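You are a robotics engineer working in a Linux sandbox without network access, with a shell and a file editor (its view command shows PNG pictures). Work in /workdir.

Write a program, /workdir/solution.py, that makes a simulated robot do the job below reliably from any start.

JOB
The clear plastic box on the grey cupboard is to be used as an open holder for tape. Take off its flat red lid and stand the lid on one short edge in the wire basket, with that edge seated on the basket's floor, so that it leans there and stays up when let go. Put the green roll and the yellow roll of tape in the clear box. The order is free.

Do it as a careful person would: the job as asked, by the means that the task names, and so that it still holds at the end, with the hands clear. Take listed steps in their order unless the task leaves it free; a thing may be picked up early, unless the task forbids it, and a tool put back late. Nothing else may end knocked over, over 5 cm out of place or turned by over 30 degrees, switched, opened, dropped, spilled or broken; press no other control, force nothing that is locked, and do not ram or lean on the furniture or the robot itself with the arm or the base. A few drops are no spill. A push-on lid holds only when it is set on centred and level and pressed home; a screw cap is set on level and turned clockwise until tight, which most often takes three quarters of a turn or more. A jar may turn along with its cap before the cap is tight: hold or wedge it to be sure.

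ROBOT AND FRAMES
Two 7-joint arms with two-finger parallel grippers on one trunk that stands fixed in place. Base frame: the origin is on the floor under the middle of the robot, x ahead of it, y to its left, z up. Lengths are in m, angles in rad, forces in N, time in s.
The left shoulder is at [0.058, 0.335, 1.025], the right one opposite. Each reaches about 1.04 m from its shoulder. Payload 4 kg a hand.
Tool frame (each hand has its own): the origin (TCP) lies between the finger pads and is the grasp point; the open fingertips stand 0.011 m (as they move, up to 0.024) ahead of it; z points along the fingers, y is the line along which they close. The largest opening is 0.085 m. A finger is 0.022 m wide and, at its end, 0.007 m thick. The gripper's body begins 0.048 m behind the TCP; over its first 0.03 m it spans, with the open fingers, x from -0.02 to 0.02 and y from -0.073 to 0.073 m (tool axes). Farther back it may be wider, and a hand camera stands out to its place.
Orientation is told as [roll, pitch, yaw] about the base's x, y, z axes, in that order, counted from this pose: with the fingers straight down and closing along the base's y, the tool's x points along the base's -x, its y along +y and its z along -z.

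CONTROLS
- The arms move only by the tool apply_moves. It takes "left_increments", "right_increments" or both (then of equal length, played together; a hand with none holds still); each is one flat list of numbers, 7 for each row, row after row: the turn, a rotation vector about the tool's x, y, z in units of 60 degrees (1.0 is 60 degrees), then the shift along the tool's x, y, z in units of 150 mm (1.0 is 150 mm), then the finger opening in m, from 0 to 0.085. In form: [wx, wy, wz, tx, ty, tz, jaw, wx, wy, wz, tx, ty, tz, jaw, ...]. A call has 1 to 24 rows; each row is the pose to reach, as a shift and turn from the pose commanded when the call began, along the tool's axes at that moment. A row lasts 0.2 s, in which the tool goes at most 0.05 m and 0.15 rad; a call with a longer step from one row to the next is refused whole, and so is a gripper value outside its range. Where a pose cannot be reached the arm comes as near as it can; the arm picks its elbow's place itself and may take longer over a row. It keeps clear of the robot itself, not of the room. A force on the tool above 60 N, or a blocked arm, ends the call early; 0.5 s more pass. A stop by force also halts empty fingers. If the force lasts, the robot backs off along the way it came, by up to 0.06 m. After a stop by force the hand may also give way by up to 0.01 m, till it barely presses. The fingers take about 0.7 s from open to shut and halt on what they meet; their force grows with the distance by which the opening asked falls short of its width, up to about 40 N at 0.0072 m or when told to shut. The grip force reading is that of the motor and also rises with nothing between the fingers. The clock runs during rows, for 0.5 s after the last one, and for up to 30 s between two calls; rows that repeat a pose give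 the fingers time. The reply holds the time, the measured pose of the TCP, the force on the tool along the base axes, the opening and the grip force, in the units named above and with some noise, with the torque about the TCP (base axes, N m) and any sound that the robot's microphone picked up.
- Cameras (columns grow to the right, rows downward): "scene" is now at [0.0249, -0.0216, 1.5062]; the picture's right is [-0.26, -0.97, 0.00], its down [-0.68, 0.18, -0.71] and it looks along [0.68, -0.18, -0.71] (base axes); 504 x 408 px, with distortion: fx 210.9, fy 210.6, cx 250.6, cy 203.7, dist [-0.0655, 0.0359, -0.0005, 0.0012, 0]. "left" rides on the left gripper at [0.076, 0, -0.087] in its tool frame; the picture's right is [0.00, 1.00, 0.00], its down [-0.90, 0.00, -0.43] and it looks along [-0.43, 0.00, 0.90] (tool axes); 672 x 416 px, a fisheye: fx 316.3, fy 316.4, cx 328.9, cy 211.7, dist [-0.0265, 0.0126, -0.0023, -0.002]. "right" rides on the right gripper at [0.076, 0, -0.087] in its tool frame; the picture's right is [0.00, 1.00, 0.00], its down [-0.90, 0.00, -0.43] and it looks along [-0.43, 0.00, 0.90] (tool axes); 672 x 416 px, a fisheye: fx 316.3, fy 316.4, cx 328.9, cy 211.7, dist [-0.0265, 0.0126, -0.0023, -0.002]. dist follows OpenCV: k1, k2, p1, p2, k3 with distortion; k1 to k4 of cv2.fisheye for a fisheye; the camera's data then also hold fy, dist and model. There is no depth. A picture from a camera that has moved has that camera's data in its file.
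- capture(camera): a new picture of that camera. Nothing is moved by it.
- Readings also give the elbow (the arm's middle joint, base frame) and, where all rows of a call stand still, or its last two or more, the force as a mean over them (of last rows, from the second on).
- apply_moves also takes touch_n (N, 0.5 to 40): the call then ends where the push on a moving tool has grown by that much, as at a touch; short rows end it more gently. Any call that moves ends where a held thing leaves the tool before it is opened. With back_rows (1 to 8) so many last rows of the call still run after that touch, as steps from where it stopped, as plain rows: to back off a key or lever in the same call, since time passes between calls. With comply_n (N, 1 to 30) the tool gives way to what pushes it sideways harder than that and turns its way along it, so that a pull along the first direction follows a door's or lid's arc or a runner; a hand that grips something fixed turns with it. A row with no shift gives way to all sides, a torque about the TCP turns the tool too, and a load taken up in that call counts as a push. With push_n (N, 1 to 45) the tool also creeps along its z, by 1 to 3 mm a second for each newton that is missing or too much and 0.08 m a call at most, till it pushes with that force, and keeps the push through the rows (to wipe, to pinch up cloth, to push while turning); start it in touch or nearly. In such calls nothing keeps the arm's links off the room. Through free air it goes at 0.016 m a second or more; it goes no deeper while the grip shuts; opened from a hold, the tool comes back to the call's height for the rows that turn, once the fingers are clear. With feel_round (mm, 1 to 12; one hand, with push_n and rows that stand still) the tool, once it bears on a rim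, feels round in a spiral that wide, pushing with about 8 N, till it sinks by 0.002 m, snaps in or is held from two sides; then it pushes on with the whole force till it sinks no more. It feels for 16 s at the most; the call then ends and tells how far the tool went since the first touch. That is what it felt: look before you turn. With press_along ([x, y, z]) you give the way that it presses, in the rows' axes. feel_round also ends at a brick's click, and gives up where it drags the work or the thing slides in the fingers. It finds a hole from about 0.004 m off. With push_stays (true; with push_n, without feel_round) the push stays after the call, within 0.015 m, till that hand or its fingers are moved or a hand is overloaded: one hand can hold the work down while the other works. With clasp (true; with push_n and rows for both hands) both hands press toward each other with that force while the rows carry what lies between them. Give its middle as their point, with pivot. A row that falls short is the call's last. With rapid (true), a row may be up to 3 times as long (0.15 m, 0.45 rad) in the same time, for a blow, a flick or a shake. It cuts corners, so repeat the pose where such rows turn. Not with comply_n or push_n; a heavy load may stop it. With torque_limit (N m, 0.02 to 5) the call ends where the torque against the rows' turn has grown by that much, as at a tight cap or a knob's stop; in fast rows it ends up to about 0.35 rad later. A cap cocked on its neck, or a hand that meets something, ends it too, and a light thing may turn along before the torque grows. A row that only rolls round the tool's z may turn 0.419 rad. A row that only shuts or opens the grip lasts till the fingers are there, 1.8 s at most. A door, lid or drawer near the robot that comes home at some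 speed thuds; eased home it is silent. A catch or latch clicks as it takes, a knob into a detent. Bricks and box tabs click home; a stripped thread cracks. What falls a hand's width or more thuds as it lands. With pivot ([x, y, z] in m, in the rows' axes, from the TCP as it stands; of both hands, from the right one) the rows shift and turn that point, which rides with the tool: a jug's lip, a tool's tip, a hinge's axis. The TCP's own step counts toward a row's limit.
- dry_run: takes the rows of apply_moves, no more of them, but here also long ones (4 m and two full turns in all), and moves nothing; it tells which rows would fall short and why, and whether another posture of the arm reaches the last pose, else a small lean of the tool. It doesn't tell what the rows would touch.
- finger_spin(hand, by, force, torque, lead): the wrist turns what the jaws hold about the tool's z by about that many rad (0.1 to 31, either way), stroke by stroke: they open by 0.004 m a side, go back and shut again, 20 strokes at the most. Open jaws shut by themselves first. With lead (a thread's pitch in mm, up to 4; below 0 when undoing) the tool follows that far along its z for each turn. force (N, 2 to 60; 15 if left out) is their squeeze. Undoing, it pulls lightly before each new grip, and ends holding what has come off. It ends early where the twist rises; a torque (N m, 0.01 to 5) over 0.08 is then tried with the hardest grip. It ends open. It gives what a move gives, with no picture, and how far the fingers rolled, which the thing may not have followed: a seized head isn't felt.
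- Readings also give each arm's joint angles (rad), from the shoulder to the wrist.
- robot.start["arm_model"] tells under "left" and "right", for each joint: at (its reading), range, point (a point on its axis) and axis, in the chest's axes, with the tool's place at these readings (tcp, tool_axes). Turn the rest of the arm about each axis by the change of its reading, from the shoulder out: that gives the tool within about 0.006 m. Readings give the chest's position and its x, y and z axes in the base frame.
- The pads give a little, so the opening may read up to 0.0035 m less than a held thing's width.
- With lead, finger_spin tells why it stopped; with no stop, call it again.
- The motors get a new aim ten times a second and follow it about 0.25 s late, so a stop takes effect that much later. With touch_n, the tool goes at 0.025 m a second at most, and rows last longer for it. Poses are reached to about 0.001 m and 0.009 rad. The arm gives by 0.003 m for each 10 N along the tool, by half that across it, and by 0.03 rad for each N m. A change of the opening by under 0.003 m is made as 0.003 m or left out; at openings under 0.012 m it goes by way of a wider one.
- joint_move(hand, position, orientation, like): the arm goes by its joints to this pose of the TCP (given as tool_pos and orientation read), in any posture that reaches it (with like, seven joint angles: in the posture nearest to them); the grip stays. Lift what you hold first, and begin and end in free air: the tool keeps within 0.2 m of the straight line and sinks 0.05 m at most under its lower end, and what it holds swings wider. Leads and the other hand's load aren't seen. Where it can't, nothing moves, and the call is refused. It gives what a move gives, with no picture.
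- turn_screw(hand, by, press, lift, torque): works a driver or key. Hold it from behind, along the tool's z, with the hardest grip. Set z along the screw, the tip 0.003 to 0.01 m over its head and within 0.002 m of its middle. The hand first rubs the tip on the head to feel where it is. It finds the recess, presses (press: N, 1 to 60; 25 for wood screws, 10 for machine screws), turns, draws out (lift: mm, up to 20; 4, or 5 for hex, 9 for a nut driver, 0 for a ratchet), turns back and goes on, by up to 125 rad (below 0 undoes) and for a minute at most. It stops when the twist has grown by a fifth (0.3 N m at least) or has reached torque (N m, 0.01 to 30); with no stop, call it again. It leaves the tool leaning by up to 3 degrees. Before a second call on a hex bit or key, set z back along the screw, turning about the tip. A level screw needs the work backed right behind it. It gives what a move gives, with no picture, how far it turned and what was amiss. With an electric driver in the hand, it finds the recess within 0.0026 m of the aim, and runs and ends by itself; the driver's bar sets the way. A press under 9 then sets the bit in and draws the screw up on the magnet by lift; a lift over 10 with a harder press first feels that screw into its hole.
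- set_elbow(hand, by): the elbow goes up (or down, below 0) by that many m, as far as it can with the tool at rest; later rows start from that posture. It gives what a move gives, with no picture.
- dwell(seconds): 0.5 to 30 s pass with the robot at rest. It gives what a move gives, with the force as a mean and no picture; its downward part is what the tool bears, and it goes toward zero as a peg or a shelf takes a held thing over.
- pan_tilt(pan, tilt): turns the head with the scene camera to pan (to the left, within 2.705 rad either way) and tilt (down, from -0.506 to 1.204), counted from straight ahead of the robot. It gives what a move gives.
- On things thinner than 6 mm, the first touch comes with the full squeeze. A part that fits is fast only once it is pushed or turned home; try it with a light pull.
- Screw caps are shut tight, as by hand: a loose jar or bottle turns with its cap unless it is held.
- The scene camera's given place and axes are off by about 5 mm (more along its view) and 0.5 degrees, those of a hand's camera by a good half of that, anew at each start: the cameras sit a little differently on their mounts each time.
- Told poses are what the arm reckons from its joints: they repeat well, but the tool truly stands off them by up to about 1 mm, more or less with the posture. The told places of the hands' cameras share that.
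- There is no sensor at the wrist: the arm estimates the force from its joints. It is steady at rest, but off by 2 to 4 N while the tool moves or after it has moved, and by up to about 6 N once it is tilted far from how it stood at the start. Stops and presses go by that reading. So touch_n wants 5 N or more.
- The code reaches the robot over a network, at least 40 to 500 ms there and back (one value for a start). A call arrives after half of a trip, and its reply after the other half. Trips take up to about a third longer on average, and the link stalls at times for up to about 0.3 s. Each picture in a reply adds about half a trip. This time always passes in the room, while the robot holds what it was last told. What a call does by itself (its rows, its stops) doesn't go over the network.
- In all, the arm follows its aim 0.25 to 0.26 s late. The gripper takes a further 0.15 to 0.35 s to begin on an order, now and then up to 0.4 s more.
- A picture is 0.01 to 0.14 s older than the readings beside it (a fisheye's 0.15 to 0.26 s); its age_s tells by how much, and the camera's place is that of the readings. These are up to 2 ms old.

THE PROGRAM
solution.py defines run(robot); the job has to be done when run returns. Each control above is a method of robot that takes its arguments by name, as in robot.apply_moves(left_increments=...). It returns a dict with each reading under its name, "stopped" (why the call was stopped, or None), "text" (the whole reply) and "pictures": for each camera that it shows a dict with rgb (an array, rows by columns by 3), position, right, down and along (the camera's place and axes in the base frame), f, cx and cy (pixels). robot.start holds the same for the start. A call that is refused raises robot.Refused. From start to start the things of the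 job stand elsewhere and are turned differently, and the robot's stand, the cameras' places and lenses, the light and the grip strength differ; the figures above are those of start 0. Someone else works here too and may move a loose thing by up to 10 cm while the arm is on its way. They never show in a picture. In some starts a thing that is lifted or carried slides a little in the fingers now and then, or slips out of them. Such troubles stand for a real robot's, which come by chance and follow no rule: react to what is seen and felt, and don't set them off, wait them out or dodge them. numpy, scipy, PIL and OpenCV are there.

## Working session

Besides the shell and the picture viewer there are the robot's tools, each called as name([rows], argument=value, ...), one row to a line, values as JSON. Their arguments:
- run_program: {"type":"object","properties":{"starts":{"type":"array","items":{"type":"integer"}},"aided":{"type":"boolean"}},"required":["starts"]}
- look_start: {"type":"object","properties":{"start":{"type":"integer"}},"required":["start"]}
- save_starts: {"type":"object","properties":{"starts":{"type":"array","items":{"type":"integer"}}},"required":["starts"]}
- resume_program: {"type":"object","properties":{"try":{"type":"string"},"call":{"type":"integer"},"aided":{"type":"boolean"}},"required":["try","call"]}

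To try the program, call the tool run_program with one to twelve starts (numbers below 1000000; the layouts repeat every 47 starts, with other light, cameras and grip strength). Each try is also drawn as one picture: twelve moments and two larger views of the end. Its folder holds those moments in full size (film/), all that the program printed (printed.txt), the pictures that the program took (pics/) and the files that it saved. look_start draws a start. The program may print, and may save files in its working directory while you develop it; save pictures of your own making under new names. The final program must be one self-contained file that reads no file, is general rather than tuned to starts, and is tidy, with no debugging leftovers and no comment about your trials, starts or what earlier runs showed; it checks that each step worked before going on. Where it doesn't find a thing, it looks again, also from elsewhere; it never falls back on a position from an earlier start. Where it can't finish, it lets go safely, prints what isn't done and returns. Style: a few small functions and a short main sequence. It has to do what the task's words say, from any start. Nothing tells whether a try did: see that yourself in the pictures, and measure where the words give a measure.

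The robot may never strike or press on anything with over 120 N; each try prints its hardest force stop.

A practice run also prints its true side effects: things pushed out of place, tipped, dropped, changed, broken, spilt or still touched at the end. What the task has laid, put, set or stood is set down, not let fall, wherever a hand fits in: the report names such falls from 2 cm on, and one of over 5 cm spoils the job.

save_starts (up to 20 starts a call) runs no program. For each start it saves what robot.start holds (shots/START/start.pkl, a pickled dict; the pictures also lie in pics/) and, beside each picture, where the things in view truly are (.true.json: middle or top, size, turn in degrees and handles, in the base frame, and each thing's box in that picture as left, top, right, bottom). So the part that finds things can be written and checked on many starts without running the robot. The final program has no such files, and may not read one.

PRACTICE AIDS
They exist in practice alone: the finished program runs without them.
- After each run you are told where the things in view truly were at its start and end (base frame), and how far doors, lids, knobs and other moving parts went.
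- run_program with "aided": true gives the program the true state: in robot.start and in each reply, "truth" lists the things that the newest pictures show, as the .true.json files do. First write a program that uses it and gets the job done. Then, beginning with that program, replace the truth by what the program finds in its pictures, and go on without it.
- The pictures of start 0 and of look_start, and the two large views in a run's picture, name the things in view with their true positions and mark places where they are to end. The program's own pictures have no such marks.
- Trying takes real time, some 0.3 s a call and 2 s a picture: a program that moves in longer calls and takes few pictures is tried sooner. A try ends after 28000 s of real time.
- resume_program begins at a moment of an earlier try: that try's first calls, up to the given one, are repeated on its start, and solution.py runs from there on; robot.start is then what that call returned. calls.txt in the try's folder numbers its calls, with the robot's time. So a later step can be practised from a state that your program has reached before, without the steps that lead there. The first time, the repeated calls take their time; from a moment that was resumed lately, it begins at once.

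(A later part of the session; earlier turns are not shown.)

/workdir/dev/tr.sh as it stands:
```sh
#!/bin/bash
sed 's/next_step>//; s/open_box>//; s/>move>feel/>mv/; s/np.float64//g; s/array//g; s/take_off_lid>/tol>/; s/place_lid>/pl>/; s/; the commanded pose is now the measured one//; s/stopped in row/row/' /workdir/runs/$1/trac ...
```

run_program(starts=[2051,2048,2060,2039], aided=true)

```text
start 2051: the program ran to its end; ended at 579 s after 292 calls; force stops 0; side effects: none; picture: runs/072_start2051/film.png
truly, at the start (base frame, m): store box middle [0.831, -0.104, 0.83], turned 40.0 degrees; lid middle [0.831, -0.104, 0.859], turned 40.0 degrees; wire basket middle [0.926, 0.017, 0.83], turned -140.0 degrees; insulating tape middle [0.65, -0.04, 0.809], turned -151.0 degrees; insulating tape middle [0.59, -0.174, 0.809], turned 155.0 degrees
truly, at the end (base frame, m): store box middle [0.805, -0.124, 0.83], turned 39.0 degrees; lid middle [0.894, 0.009, 0.9], turned 114.0 degrees; wire basket middle [0.921, 0.021, 0.83], turned -140.0 degrees; insulating tape middle [0.834, -0.099, 0.813], turned 175.0 degrees; insulating tape middle [0.776, -0.147, 0.813], turned 70.0 degrees; buffed ring middle [0.836, 0.065, 0.801], turned 150.0 degrees; buffed ring middle [0.869, 0.078, 0.801], turned 50.0 degrees; buffed ring middle [0.888, 0.11, 0.801], turned -50.0 degrees; cleaner timer dial middle [1.01, 0.166, 0.862], turned to 0.0 degrees (shut 0.0, open 150.0); cleaner lid middle [1.099, 0.121, 0.926], turned to -0.0 degrees (shut 0.0, open 105.0); ultrasonic cleaner middle [1.094, 0.127, 0.861], turned -140.0 degrees; cleaner start key middle [1.072, 0.204, 0.856], slid to -0.0 (shut 0.0, open 0.002)
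truly, parts that move: cleaner timer dial turns from 0 (shut) to 150 (open) degrees: 0 at the start, 0 to 0 on the way, 0 at the end; cleaner lid turns from 0 (shut) to 105 (open) degrees: -0 at the start, -0 to -0 on the way, -0 at the end; right low cupboard door turns from 0 (shut) to 108 (open) degrees: 0 at the start, 0 to 0 on the way, 0 at the end; cleaner start key slides from 0 (shut) to 2 (open) mm: -0 at the start, -0 to -0 on the way, -0 at the end; top drawer slides from 0 (shut) to 315 (open) mm: 0 at the start, 0 to 0 on the way, 0 at the end
Trouble: forced give-up
The job is done.

start 2048: the program ran to its end; ended at 839 s after 386 calls; force stops 0; side effects: basket was pushed out of place; picture: runs/072_start2048/film.png
truly, at the start (base frame, m): store box middle [0.789, 0.114, 0.83], turned 51.0 degrees; lid middle [0.789, 0.114, 0.859], turned 51.0 degrees; wire basket middle [0.701, 0.223, 0.83], turned 119.0 degrees; insulating tape middle [0.77, 0.393, 0.809], turned -53.0 degrees; insulating tape middle [0.686, -0.07, 0.809], turned 34.0 degrees; buffed ring middle [0.79, 0.3, 0.801], turned 61.0 degrees
truly, at the end (base frame, m): store box middle [0.79, 0.116, 0.83], turned 50.0 degrees; lid middle [0.685, 0.31, 0.901], turned -159.0 degrees; wire basket middle [0.686, 0.281, 0.83], turned 111.0 degrees; insulating tape middle [0.815, 0.146, 0.813], turned -26.0 degrees; insulating tape middle [0.764, 0.086, 0.813], turned -84.0 degrees; buffed ring middle [0.76, 0.281, 0.801], turned 161.0 degrees; buffed ring middle [0.79, 0.3, 0.801], turned 61.0 degrees; buffed ring middle [0.801, 0.335, 0.801], turned -39.0 degrees; cleaner timer dial middle [0.91, 0.414, 0.862], turned to 0.0 degrees (shut 0.0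, open 150.0); cleaner lid middle [1.007, 0.388, 0.926], turned to -0.0 degrees (shut 0.0, open 105.0); ultrasonic cleaner middle [1.0, 0.393, 0.861], turned -129.0 degrees
truly, parts that move: cleaner timer dial turns from 0 (shut) to 150 (open) degrees: 0 at the start, 0 to 0 on the way, 0 at the end; cleaner lid turns from 0 (shut) to 105 (open) degrees: -0 at the start, -0 to -0 on the way, -0 at the end; cleaner start key slides from 0 (shut) to 2 (open) mm: -0 at the start, -0 to -0 on the way, -0 at the end; top drawer slides from 0 (shut) to 315 (open) mm: 0 at the start, 0 to 0 on the way, 0 at the end; right low cupboard door turns from 0 (shut) to 108 (open) degrees: 0 at the start, 0 to 0 on the way, 0 at the end; left low cupboard door turns from 0 (shut) to 108 (open) degrees: 0 at the start, 0 to 0 on the way, 0 at the end
Trouble: forced give-up
Trouble: the left hand did not get there: stopped in row 4 (left hand): the held thing left the tool; the commanded pose is now the measured one
The job is done.

start 2060: the program ran to its end; ended at 944 s after 407 calls; force stops 0; side effects: none; picture: runs/072_start2060/film.png
truly, at the start (base frame, m): store box middle [0.598, -0.575, 0.83], turned 4.0 degrees; lid middle [0.598, -0.575, 0.859], turned 4.0 degrees; wire basket middle [0.73, -0.716, 0.83], turned 12.0 degrees; insulating tape middle [0.612, -0.417, 0.809], turned -11.0 degrees; insulating tape middle [0.349, -0.678, 0.809], turned 2.0 degrees; buffed ring middle [0.701, -0.44, 0.801], turned 114.0 degrees
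truly, at the end (base frame, m): store box middle [0.599, -0.556, 0.83], turned 25.0 degrees; lid middle [0.759, -0.72, 0.901], turned -87.0 degrees; wire basket middle [0.731, -0.717, 0.83], turned 12.0 degrees; insulating tape middle [0.633, -0.538, 0.813], turned 15.0 degrees; insulating tape middle [0.566, -0.573, 0.813], turned -56.0 degrees; buffed ring middle [0.701, -0.44, 0.801], turned 114.0 degrees; buffed ring middle [0.735, -0.449, 0.801], turned 14.0 degrees; buffed ring middle [0.768, -0.434, 0.801], turned -86.0 degrees; cleaner timer dial middle [0.901, -0.459, 0.862], turned to 0.0 degrees (shut 0.0, open 150.0); cleaner lid middle [0.947, -0.548, 0.926], turned to -0.0 degrees (shut 0.0, open 105.0); ultrasonic cleaner middle [0.947, -0.539, 0.861], turned -176.0 degrees; cleaner start key middle [0.973, -0.464, 0.856], slid to -0.0 (shut 0.0, open 0.002)
truly, parts that move: cleaner timer dial turns from 0 (shut) to 150 (open) degrees: 0 at the start, 0 to 0 on the way, 0 at the end; cleaner lid turns from 0 (shut) to 105 (open) degrees: -0 at the start, -0 to -0 on the way, -0 at the end; cleaner start key slides from 0 (shut) to 2 (open) mm: -0 at the start, -0 to -0 on the way, -0 at the end; right low cupboard door turns from 0 (shut) to 108 (open) degrees: 0 at the start, 0 to 0 on the way, 0 at the end; top drawer slides from 0 (shut) to 315 (open) mm: 0 at the start, 0 to 0 on the way, 0 at the end
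Trouble: the left arm was stopped
Trouble: the lid is not between the fingers
Trouble: forced give-up
The job is done.

start 2039: the program ran to its end; ended at 709 s after 355 calls; force stops 0; side effects: none; picture: runs/072_start2039/film.png
truly, at the start (base frame, m): store box middle [0.813, 0.024, 0.83], turned 50.0 degrees; lid middle [0.813, 0.024, 0.859], turned 50.0 degrees; wire basket middle [0.93, -0.053, 0.83], turned -146.0 degrees; insulating tape middle [0.559, 0.006, 0.809], turned -45.0 degrees; insulating tape middle [0.78, -0.156, 0.809], turned -16.0 degrees
truly, at the end (base frame, m): store box middle [0.796, 0.007, 0.83], turned 48.0 degrees; lid middle [0.902, -0.06, 0.901], turned 120.0 degrees; wire basket middle [0.931, -0.051, 0.83], turned -144.0 degrees; insulating tape middle [0.822, 0.035, 0.813], turned -91.0 degrees; insulating tape middle [0.771, -0.022, 0.813], turned -31.0 degrees; buffed ring middle [0.789, 0.192, 0.801], turned 160.0 degrees; buffed ring middle [0.819, 0.209, 0.801], turned 60.0 degrees; buffed ring middle [0.832, 0.244, 0.801], turned -40.0 degrees; cleaner timer dial middle [0.943, 0.32, 0.862], turned to 0.0 degrees (shut 0.0, open 150.0); cleaner lid middle [1.039, 0.291, 0.926], turned to -0.0 degrees (shut 0.0, open 105.0); cleaner start key middle [0.998, 0.368, 0.856], slid to -0.0 (shut 0.0, open 0.002); ultrasonic cleaner middle [1.032, 0.297, 0.861], turned -130.0 degrees
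truly, parts that move: cleaner timer dial turns from 0 (shut) to 150 (open) degrees: 0 at the start, 0 to 0 on the way, 0 at the end; cleaner lid turns from 0 (shut) to 105 (open) degrees: -0 at the start, -0 to -0 on the way, -0 at the end; cleaner start key slides from 0 (shut) to 2 (open) mm: -0 at the start, -0 to -0 on the way, -0 at the end; right low cupboard door turns from 0 (shut) to 108 (open) degrees: 0 at the start, 0 to 0 on the way, 0 at the end; top drawer slides from 0 (shut) to 315 (open) mm: 0 at the start, 0 to 0 on the way, 0 at the end
Trouble: the fingers missed the yellow roll
Trouble: forced give-up
Trouble: the left hand did not get there: stopped in row 4 (left hand): the held thing left the tool; the commanded pose is now the measured one
The job is done.
```

```bash
cd /workdir && python dev/sum.py 072 | sed -E 's/ g[0-9]+\/[0-9]+//g; s/ s\[[^]]*\]//g' | cut -c1-600; grep -c "carry>swing" runs/072*/trace.txt; for d in runs/072*; do grep -A60 "forced give-up" $d/trace.txt | grep -m1 SCENE | grep -oE "lid\[[^ ]* [^ ]* [^ ]*"; done
```

```text
072_start2039 y/r !!the fingers missed the yellow roll touch6.0 PEEL(0,T,-1N,0.017) elbow59 elbow237 !!forced give-up Traceback (most recent call last): pick right [-0.01  -0.048 -0.03 ] [0. 0. 1.] elbow30 o[36,-15,18,-121,8,-11] g/r b4 y/l STOP@303:move_roll>carry>move:the held thing left the tool !!the left hand did not get there: stopped in row 4 (left hand): the held thing le y/l b4
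072_start2048 y/r b0 touch6.3 PEEL(0,T,0N,0.017) elbow38 elbow31 !!forced give-up Traceback (most recent call last): pick right [ 0.04  -0.061 -0.009] [ 0.  1. -0.] elbow193 o[35,-14,20,-121,7,-12] g/l b2 y/l STOP@335:move_roll>carry>move:the held thing left the tool !!the left hand did not get there: stopped in row 4 (left hand): the held thing le y/l b3
072_start2051 touch6.4 PEEL(0,T,-1N,0.017) elbow56 elbow310 !!forced give-up Traceback (most recent call last): pick right [-0.001 -0.048 -0.032] [-0.37  0.    0.93] elbow31 o[42,-6,17,-121,7,-7] g/r b2 y/r b3
072_start2060 shove box right y/r b0 touch6.4 STOP@99:open_box>take_off_lid>peel_off:the arm was blocked; the com PEEL(0,F,-5N,0.017) strength112 PEEL(0,T,-1N,0.017) STOP@121:hand_over>hand_over>carry:the held thing left the tool heard@121: 'thud', 'sto !!the left arm was stopped !!the lid is not between the fingers pick left [0.01  0.055 0.005] [ 0.   -0.85 -0.53] elbow130 elbow86 !!forced give-up Traceback (most recent call last): pick left [ 0.077 -0.038 -0.008] [-1.    0.09  0.  ] elbow98 o[37,-16,18,-122,8,-10] g/r b2 y/r b4
runs/072_start2039/trace.txt:0
runs/072_start2048/trace.txt:0
runs/072_start2051/trace.txt:0
runs/072_start2060/trace.txt:1
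lid[-158, 62, -1]y95z-1.00
lid[-40, 18, 64]y95z-1.00
lid[-169, 66, 12]y91z-0.98
lid[-114, 25, 46]y91z0.77
```

```bash
cd /workdir && ls && ls dev src && cat dev/build.sh && wc -l src/* && dev/tr.sh 072_start2048 | grep -B3 "wire basket" | head -80
```

```text
__pycache__
dev
ends.png
ls_true.py
m.png
pics
runs
sheet0.png
sheet12.png
sheet24.png
shots
solution.py
src
start0
dev:
build.sh
cam.py
cases.sh
data.py
draw.py
dyn.py
e1.py
e10.py
e11.py
e12.py
e13.py
e14.py
e15.py
e16.py
e17.py
e18.py
e19.py
e2.py
e20.py
e21.py
e22.py
e3.py
e30.py
e31.py
e4.py
e5.py
e6.py
e7.py
e8.py
e9.py
ed.py
env.py
final_055.py
final_064.py
fit.py
fit2.py
grid2.py
layouts.py
lib0.py
mont.py
mounts.py
path.py
paths2.py
pr.sh
src_040
src_044
src_047b
src_052
src_055
src_061
src_063
srch.py
srch2.py
sum.py
t1.py
t10.py
t11.py
t12.py
t13.py
t14.py
t15.py
t16.py
t17.py
t18.py
t19.py
t2.py
t3.py
t4.py
t5.py
t6.py
t7.py
t8.py
t9.py
t_bk.py
t_cal.py
t_model.py
t_pad.py
tr.sh
v1.py
ways.py
wrap.py
x1.py
x10.py
x2.py
x3.py
x4.py
x5.py
x6.py
x7.py
x8.py
x9.py
x_giveup.py
x_strength.py

src:
a_base.py
b_vision.py
c_arm.py
d_robot.py
e_look.py
f_rolls.py
g_lid.py
h_main.py
#!/bin/bash
cd /workdir
if [ "$1" = final ]; then cat src/*.py | grep -v '#D$' > solution.py; else cat src/*.py dev/wrap.py "$@" > solution.py; fi
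python -m py_compile solution.py && wc -l solution.py
  104 src/a_base.py
  224 src/b_vision.py
  162 src/c_arm.py
  194 src/d_robot.py
  182 src/e_look.py
  123 src/f_rolls.py
  454 src/g_lid.py
  101 src/h_main.py
 1544 total
1 t5.6 survey>look_at>travel>swing right p[0.4418,-0.062,1.0721] F[-0.3,0.3,1.8] w0.0851 g0.1
     = store box [0.789, 0.114, 0.83] y51.0 t0 [0.8, 0.861]
     = lid [0.789, 0.114, 0.859] y51.0 t0 [0.851, 0.868]
     = wire basket [0.701, 0.223, 0.83] y119.0 t0 [0.8, 0.86]
--
     = lid [0.76, 0.087, 0.923] y157.0 t179 [0.913, 0.932]
145 t320.8 free_hands>let_go>draw_back>grip left p[0.7145,0.1485,0.9233] F[0.0,-2.8,2.6] w0.0319 g0.0
     = lid [0.762, 0.085, 0.888] y157.0 t156 [0.841, 0.935]
     = wire basket [0.699, 0.229, 0.83] y118.0 t0 [0.8, 0.86]
146 t324.3 free_hands>let_go>draw_back>feel left p[0.694,0.2051,0.9235] F[0.4,-2.0,0.5] w0.0319 g0.1
     = lid [0.751, 0.092, 0.869] y146.0 t180 [0.861, 0.877]
     = wire basket [0.681, 0.283, 0.83] y109.0 t0 [0.8, 0.86]
--
     = lid [0.686, 0.312, 0.91] y-166.0 t83 [0.817, 1.003]
254 t561.0 recover_lid>pl>stand_lid>feel left p[0.6715,0.282,0.9676] F[0.1,1.8,0.9] w0.0165 g41.7 STOP row 16 (left hand): the force on the tool changed by as much as was asked; the commande
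     = lid [0.684, 0.311, 0.901] y-162.0 t83 [0.808, 0.994]
     = wire basket [0.685, 0.281, 0.83] y111.0 t0 [0.8, 0.861]
```

```bash
cd /workdir && cat src/h_main.py && cat dev/x_giveup.py && cat dev/tr.sh
```

```text
# ---------------------------------------------------------------- the job

def undone(scene):
    """The parts of the job that the scene does not show as done."""
    rolls = [f"the {colour} roll is not in the box" for colour in ROLLS if not is_stored(scene, colour)]
    return rolls if is_standing(scene) else ["the lid is not standing in the basket", *rolls]


def set_aside(arms, scene, homes, colour):
    if any(plans_to_set_aside(scene, colour)):
        move_roll(arms, scene, colour, plans_to_set_aside(scene, colour))
    else:
        make_way(arms, scene, homes, lambda moved: plans_to_set_aside(moved, colour))


def open_box(arms, scene, homes):
    """Takes the lid to the basket, or does one thing that has to come before that."""
    for colour in ROLLS:
        if blocks_hold(scene, colour):
            return set_aside(arms, scene, homes, colour)
    for plans in (plans_to_open, plans_to_stand):
        if not any(plans(scene)):
            return make_way(arms, scene, homes, plans)
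    box = place_for_box(scene, homes["box"])
    way = cheapest(plans_to_stand(scene), "the basket is out of reach")[-1]
    for colour in ROLLS:
        if not plans_to_store({**scene, "box": box, "lid": scene["basket"] @ way[-1]}, colour):
            return set_aside(arms, scene, homes, colour)
    return place_lid(arms, scene, *take_off_lid(arms, scene, box))


def recover_lid(arms, scene, homes):
    """Takes a fallen lid to the basket, or first moves what keeps the hands from that."""
    scene["lid"] = on_table(scene["lid"])
    for colour in ROLLS:
        if not any(plans_to_pick(scene)) and any(plans_to_pick(scene, colour)):
            return set_aside(arms, scene, homes, colour)
    if not any(plans_to_stand(scene)):
        return make_way(arms, scene, homes, plans_to_stand)
    return place_lid(arms, scene, *pick_lid(arms, scene))


def store_roll(arms, scene, homes):
    """Puts a roll in the box, or first brings one into reach."""
    outside = [colour for colour in ROLLS if not is_stored(scene, colour)]
    for colour in outside:
        plans = plans_to_store(scene, colour)
        if plans:
            return move_roll(arms, scene, colour, plans)
    return set_aside(arms, scene, homes, outside[0])


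def next_step(arms, scene, homes):
    if is_standing(scene):
        store_roll(arms, scene, homes)
    elif is_closed(scene):
        open_box(arms, scene, homes)
    else:
        recover_lid(arms, scene, homes)


def set_down(arms, scene, hand):
    """Lowers what a hand holds until it rests; the lid, which may topple, well away from the cupboard's edges."""
    if "lid" not in scene:
        inward = inv(scene["room"]) @ arms.tool(hand)
        inward[:2, 3] = max(inward[0, 3], -0.18), min(inward[1, 3], 0.08)
        with suppress(Failed):
            arms.carry(hand, scene, scene["room"] @ inward)
    arms.feel(hand, shift(z=TOP - arms.tool(hand)[2, 3]) @ arms.tool(hand), step=0.005, touch_n=7)


def free_hands(arms, scene):
    """Sets down whatever the hands hold and takes them clear."""
    for hand in HANDS if scene else ():
        with suppress(Failed):
            if arms.jaw[hand] == 0 and arms.width(hand) > 0.002:
                set_down(arms, scene, hand)
            arms.let_go(hand, scene)


def run(robot):
    arms, scene, homes, troubles = Arms(robot), {}, {}, []
    for _ in range(20):
        try:
            scene = scene or {"room": find_room(arms)}
            survey(arms, scene)
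            homes = homes or dict(scene)
            if undone(scene):
                next_step(arms, scene, homes)
            elif any(plans_to_put_back(scene, homes["box"])):
                shove(arms, scene, plans_to_put_back(scene, homes["box"]))
            else:
                break
        except (Failed, robot.Refused, QhullError, ValueError) as trouble:
            print("Trouble:", trouble)
            note("TROUBLE", trouble, "" if isinstance(trouble, Failed) else traceback.format_exc())  #D
            troubles.append(str(trouble))
            free_hands(arms, scene)
            if troubles.count(str(trouble)) > 2:
                break
    print("Not done: " + "; ".join(undone(scene)) if undone(scene) else "The job is done.")

_sight=sight_basket; _ho=hand_over; _stand=plans_to_stand
def sight_basket(arms,scene,hand,grip,way):
    g=_sight(arms,scene,hand,grip,way)
    if not TEST.get('n'): TEST['n']=1; TEST['bad']=g
    return g
def plans_to_stand(scene,holder="left",held=None):
    return _stand(scene,holder,None if held is TEST.get('bad') else held)
def hand_over(arms,scene,*a):
    r=_ho(arms,scene,*a)
    if TEST.get('n')==1:
        TEST['n']=2; arms.rest(OTHER[r[0]],scene); raise ValueError('forced give-up')
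    return r
#!/bin/bash
sed 's/next_step>//; s/open_box>//; s/>move>feel/>mv/; s/np.float64//g; s/array//g; s/take_off_lid>/tol>/; s/place_lid>/pl>/; s/; the commanded pose is now the measured one//; s/stopped in row/row/' /workdir/runs/$1/trace.txt | { if [ -z "$Q" ]; then sed 's/ q\[[^]]*\]//'; else cat; fi; } | cut -c1-${2:-190}
```

```bash
cd /workdir && dev/tr.sh 072_start2048 | awk '/^13[5-9] /{p=1} /^150 /{p=0} p' | head -60; cat src/d_robot.py
```

```text
135 t299.1 pl>hand_over>hand_over>grip right p[0.7117,0.0237,0.9596] F[-1.3,3.1,7.9] w0.0851 g0.0
136 t301.2 pl>hand_over>hand_over>feel right p[0.7116,0.0235,1.1088] F[-0.2,2.9,8.5] w0.0851 g0.0
137 t302.2 pl>hand_over>rest>rise>feel right p[0.7074,0.0269,1.1084] F[-0.3,2.6,8.7] w0.0851 g0.0
138 t305.9 pl>hand_over>rest>swing right p[0.7743,-0.0995,1.0912] F[0.1,-0.7,5.7] w0.0851 g0.0
139 t309.4 pl>hand_over>rest>swing right p[0.6285,-0.2789,1.0934] F[-0.6,-1.0,2.6] w0.0851 g0.0
140 t312.9 pl>hand_over>rest>swing right p[0.3701,-0.256,1.1631] F[0.2,-0.7,0.3] w0.0851 g0.1
# TROUBLE forced give-up Traceback (most recent call last):
  File "solution.py", line 1532, in run
    next_step(arms, scene, homes)
    ~~~~~~~~~^^^^^^^^^^^^^^^^^^^^
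  File "solution.py", line 1500, in next_step
    open_box(arms, scene, homes)
    ~~~~~~~~^^^^^^^^^^^^^^^^^^^^
  File "solution.py", line 1472, in open_box
    return place_lid(arms, scene, *take_off_lid(arms, scene, box))
  File "solution.py", line 1368, in place_lid
    holder, grip = hand_over(arms, scene, holder, plans, basket @ way if hand != holder else [])
                   ~~~~~~~~~^^^^^^^^^^^^^^^^^^^^^^^^^^^^^^^^^^^^^^^^^^^^^^^^^^^^^^^^^^^^^^^^^^^^
  File "solution.py", line 1607, in hand_over
    TEST['n']=2; arms.rest(OTHER[r[0]],scene); raise ValueError('forced give-up')
                                               ^^^^^^^^^^^^^^^^^^^^^^^^^^^^^^^^^^
ValueError: forced give-up

141 t314.0 free_hands>set_down>carry>mv left p[0.6412,0.2072,0.958] F[0.8,-0.9,0.2] w0.0165 g41.9
142 tNone free_hands>set_down>carry>can_go left every row is in reach
143 t316.3 free_hands>set_down>carry>mv left p[0.7149,0.1482,0.9582] F[-0.1,-1.2,-0.4] w0.0165 g41.7
     = lid [0.761, 0.087, 0.959] y157.0 t179 [0.95, 0.968]
144 t319.1 free_hands>set_down>feel left p[0.7146,0.1477,0.9221] F[0.2,-2.5,1.9] w0.0165 g41.5 STOP row 10 (left hand): the force on the tool changed by as much as was asked; the commanded p
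     = lid [0.76, 0.087, 0.923] y157.0 t179 [0.913, 0.932]
145 t320.8 free_hands>let_go>draw_back>grip left p[0.7145,0.1485,0.9233] F[0.0,-2.8,2.6] w0.0319 g0.0
     = lid [0.762, 0.085, 0.888] y157.0 t156 [0.841, 0.935]
     = wire basket [0.699, 0.229, 0.83] y118.0 t0 [0.8, 0.86]
146 t324.3 free_hands>let_go>draw_back>feel left p[0.694,0.2051,0.9235] F[0.4,-2.0,0.5] w0.0319 g0.1
     = lid [0.751, 0.092, 0.869] y146.0 t180 [0.861, 0.877]
     = wire basket [0.681, 0.283, 0.83] y109.0 t0 [0.8, 0.86]
147 t326.8 free_hands>let_go>rest>rise>feel left p[0.6937,0.2053,1.1047] F[-0.3,-1.0,0.4] w0.0319 g0.0
148 t330.5 free_hands>let_go>rest>swing left p[0.823,0.4112,1.1994] F[-1.1,-0.2,-0.3] w0.0319 g0.1
149 t334.1 free_hands>let_go>rest>swing left p[0.6411,0.57,1.2138] F[-0.7,2.4,-0.5] w0.0319 g0.1
# ---------------------------------------------------------------- the robot

OVER_ALL = TOP + 0.23


class Arms:
    """The robot's controls in terms of poses, with the latest readings."""

    def __init__(self, robot):
        self.robot, self.readings, self.furniture, self.load = robot, robot.start, {}, dict.fromkeys(HANDS, NO_BALLS)
        self.jaw, self.ordered = dict.fromkeys(HANDS, OPEN), {hand: self.tool(hand) for hand in HANDS}
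        self.mount = {hand: mount_error(Picture(robot.start["pictures"][hand]), self.tool(hand)) for hand in HANDS}

    def call(self, control, **arguments):
        try:
            self.readings = getattr(self.robot, control)(**arguments)
        except self.robot.Refused as refusal:
            raise Failed(f"{control} was refused: {refusal}") from None
        if self.readings["stopped"]:
            self.ordered = {hand: self.tool(hand) for hand in HANDS}

    def tool(self, hand):
        axes = Rotation.from_euler("xyz", self.readings[f"{hand}_orientation"]).as_matrix() * [-1, 1, -1]
        return pose(self.readings[f"{hand}_tool_pos"], axes)

    def joints(self, hand):
        return np.array(self.readings[f"{hand}_joint angles"])

    def width(self, hand):
        return self.readings[f"{hand}_grip_width"]

    def force(self, hand):
        return np.array(self.readings[f"{hand}_wrist_force"])

    def balls(self, hand):
        return arm_balls(hand, self.joints(hand)[None], self.load[hand])

    def hold(self, hand, balls, where):
        """Notes that a hand holds a thing of that shape, which is now at that pose."""
        self.load[hand] = placed(balls, inv(self.tool(hand)) @ where)

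    def picture(self, camera, *screens):
        self.call("dwell", seconds=0.5)
        hands = [placed(hand_balls(self.width(hand)), self.tool(hand)) for hand in HANDS]
        picture = Picture(self.robot.capture(camera=camera)["pictures"][camera], np.vstack([*hands, *screens]))
        picture.pose = picture.pose @ self.mount.get(camera, np.eye(4))
        return picture

    def both_pictures(self, *screens):
        return [self.picture(hand, *screens) for hand in HANDS]

    def rows(self, hand, poses):
        steps = [difference(self.ordered[hand], target) for target in poses]
        rows = [[*step[3:] / np.radians(60), *step[:3] / 0.15, self.jaw[hand]] for step in steps]
        return {f"{hand}_increments": np.ravel(rows).tolist()}

    def grip(self, hand, *openings):
        """Drives the fingers to each opening in turn and tells where they halted."""
        self.load[hand] = NO_BALLS
        for self.jaw[hand] in openings:
            self.call("apply_moves", **self.rows(hand, [self.ordered[hand]] * 2))
        return self.width(hand)

    def last_order(self, hand, poses):
        """The pose that the arm keeps aiming at after a call that was to lead it along these poses."""
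        if "on the row's line" in self.readings["text"]:
            line = path(poses, 0.0005)
            return line[norm(difference(self.tool(hand), line) * [1, 1, 1, 0.05, 0.05, 0.05], axis=1).argmin()]
        return self.tool(hand) if self.readings["stopped"] or "out of reach" in self.readings["text"] else poses[-1]

    def can_go(self, hand, target):
        """Whether the arm can follow the straight line to a pose."""
        return "in reach" in self.robot.dry_run(**self.rows(hand, path([self.ordered[hand], target], 0.2, 0.3)))["text"]

    def feel(self, hand, *targets, step=0.025, **limits):
        """Goes through the poses on straight lines and tells whether something stopped the hand."""
        poses = path([self.ordered[hand], *targets], step)
        room = clearance(np.array([self.ordered[hand], *poses]), hand_balls(self.width(hand)), self.furniture)
        require(limits or room.min() > min(room[0], 0) - 0.002, f"the {hand} hand would run into the furniture")
        for part in np.array_split(poses, -(-len(poses) // 22)):
            start = self.ordered[hand]
            self.call("apply_moves", **self.rows(hand, part), **limits)
            self.ordered[hand] = self.last_order(hand, [start, *part])
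            if self.readings["stopped"] or not near(self.ordered[hand], part[-1], 0.004, 2):
                return True
        return False

    def move(self, hand, *targets, **options):
        if self.feel(hand, *targets, **options) or not near(self.tool(hand), targets[-1], 0.008, 4):
            raise Failed(f"the {hand} hand did not get there: {self.readings['stopped'] or 'out of reach'}")

    def move_both(self, step):
        """Shifts both hands together."""
        ways = {hand: path([pose(), step], 0.008) @ self.ordered[hand] for hand in HANDS}
        self.call("apply_moves", **self.rows("left", ways["left"]), **self.rows("right", ways["right"]))
        self.ordered = {hand: self.last_order(hand, ways[hand]) for hand in HANDS}
        require(not self.readings["stopped"], "the hands were stopped")

    def route(self, hand, scene, end):
        """Postures that lead to a last one, clear of all things and of the other arm."""
        def room(postures):
            balls = arm_balls(hand, postures, self.load[hand])
            return min(clearance(pose()[None], balls, scene)[0], apart(balls, other) / 2, 0.035)

        other, rated = self.balls(OTHER[hand]), []
        at_start, at_end = room(self.joints(hand)[None]), room(end[None])
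        for chain in routes(self.joints(hand), end) if at_end > 0.005 else ():
            free = room(np.vstack(np.linspace(chain[:-1], chain[1:], 10)))
            if free > min(at_start, at_end) - 0.003:
                return chain[1:]
            if free > 0.005:
                rated.append((-free, chain[1:]))
        return cheapest(rated, f"the {hand} arm finds no free way")[0]

    def swing(self, hand, scene, target, like):
        """Moves an arm by its joints to a pose in that posture; on a straight line where the robot refuses that."""
        chain = self.route(hand, scene, like)
        for joints, tool in zip(chain, [*forward(hand, chain)[:-1], target]):
            angles = Rotation.from_matrix(tool[:3, :3] * [-1, 1, -1]).as_euler("xyz").tolist()
            try:
                self.call("joint_move", hand=hand, position=tool[:3, 3].tolist(), orientation=angles,
                          like=joints.tolist())
            except Failed:
                self.move(hand, tool)
            self.ordered[hand] = tool if near(tool, self.tool(hand), 0.003, 1) else self.tool(hand)
            require(not self.readings["stopped"], f"the {hand} arm was stopped")

    def aloft(self, hand, tool):
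        """The pose raised, with the hand's load, over all things and drawn clear of the wall."""
        balls = np.vstack([hand_balls(OPEN), self.load[hand]])
        high = lifted(hand, tool, OVER_ALL, balls)
        for room in self.furniture.values():
            high = shift(*room[:2, 1] * max(0, 0.03 - clearance(high[None], balls, self.furniture)[0])) @ high
        return high

    def rise(self, hand):
        """Lifts a hand over all things, or as far as the arm's posture allows."""
        high = self.aloft(hand, self.tool(hand))
        if not near(high, self.tool(hand), 0.005) and self.feel(hand, high):
            require(not self.readings["stopped"], f"the {hand} hand was stopped")

    def travel(self, hand, scene, target, *later, jaw=OPEN):
        """Takes an empty hand over all things to a pose, in a posture that also suits the later poses."""
        high = self.aloft(hand, target)
        self.rise(hand)
        self.swing(hand, scene, high, posture(hand, [high, target, *later], self.joints(hand)))
        if jaw != self.jaw[hand]:
            self.grip(hand, jaw)
        self.move(hand, target)

    def carry(self, hand, scene, target, *later):
        """Takes a held thing to a pose by the lowest free straight way, or by the joints if that suits the arm ill."""
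        balls = np.vstack([hand_balls(0.02), self.load[hand]])
        for height in np.arange(TOP + 0.03, OVER_ALL + 0.01, 0.02):
            way = [lifted(hand, tool, height, balls) for tool in (self.tool(hand), target)]
            if clearance(path(way, 0.02), balls, scene).min() > 0.015:
                break
        self.move(hand, way[0])
        twisted = abs(self.joints(hand)[2]) > 1 and not near(*way, 0.15, 45)
        if twisted or clearance(path(way, 0.02), balls, self.furniture).min() < 0.002 or not self.can_go(hand, way[1]):
            high = self.aloft(hand, way[1])
            self.rise(hand)
            self.swing(hand, scene, high, posture(hand, [high, target, *later], self.joints(hand)))
        self.move(hand, way[1], target)
        self.raise_elbow(hand)

    def raise_elbow(self, hand):
        """Brings the elbow up again if it has swung aside on a long straight way."""
        sunk = LINKS[0] * (np.cos(inverse(hand, self.tool(hand)[None])[0, 1]) - np.cos(self.joints(hand)[1]))
        if sunk > 0.03:
            self.call("set_elbow", hand=hand, by=min(float(sunk) + 0.05, 0.4))
            note("EV", "elbow%.0f" % (1e3 * sunk))  #D

    def rest(self, hand, scene, work=None):
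        joints = parked(hand, scene["room"][:3, 3] if work is None else work)
        if np.abs(joints - self.joints(hand)).max() > 0.3:
            self.rise(hand)
            self.swing(hand, scene, forward(hand, joints[None])[0], joints)

    def draw_back(self, hand):
        """Opens the fingers a little and draws them clear of what lies between them."""
        if self.jaw[hand] < OPEN:
            self.grip(hand, min(max(self.width(hand), 0.015) + 0.015, OPEN))
        if self.tool(hand)[2, 3] < OVER_ALL:
            self.feel(hand, self.tool(hand) @ BACK, step=0.005, touch_n=15)

    def let_go(self, hand, scene):
        """Frees a hand and parks its arm, as far as it can."""
        self.draw_back(hand)
        with suppress(Failed):
            self.rest(hand, scene)
        self.grip(hand, OPEN)
```

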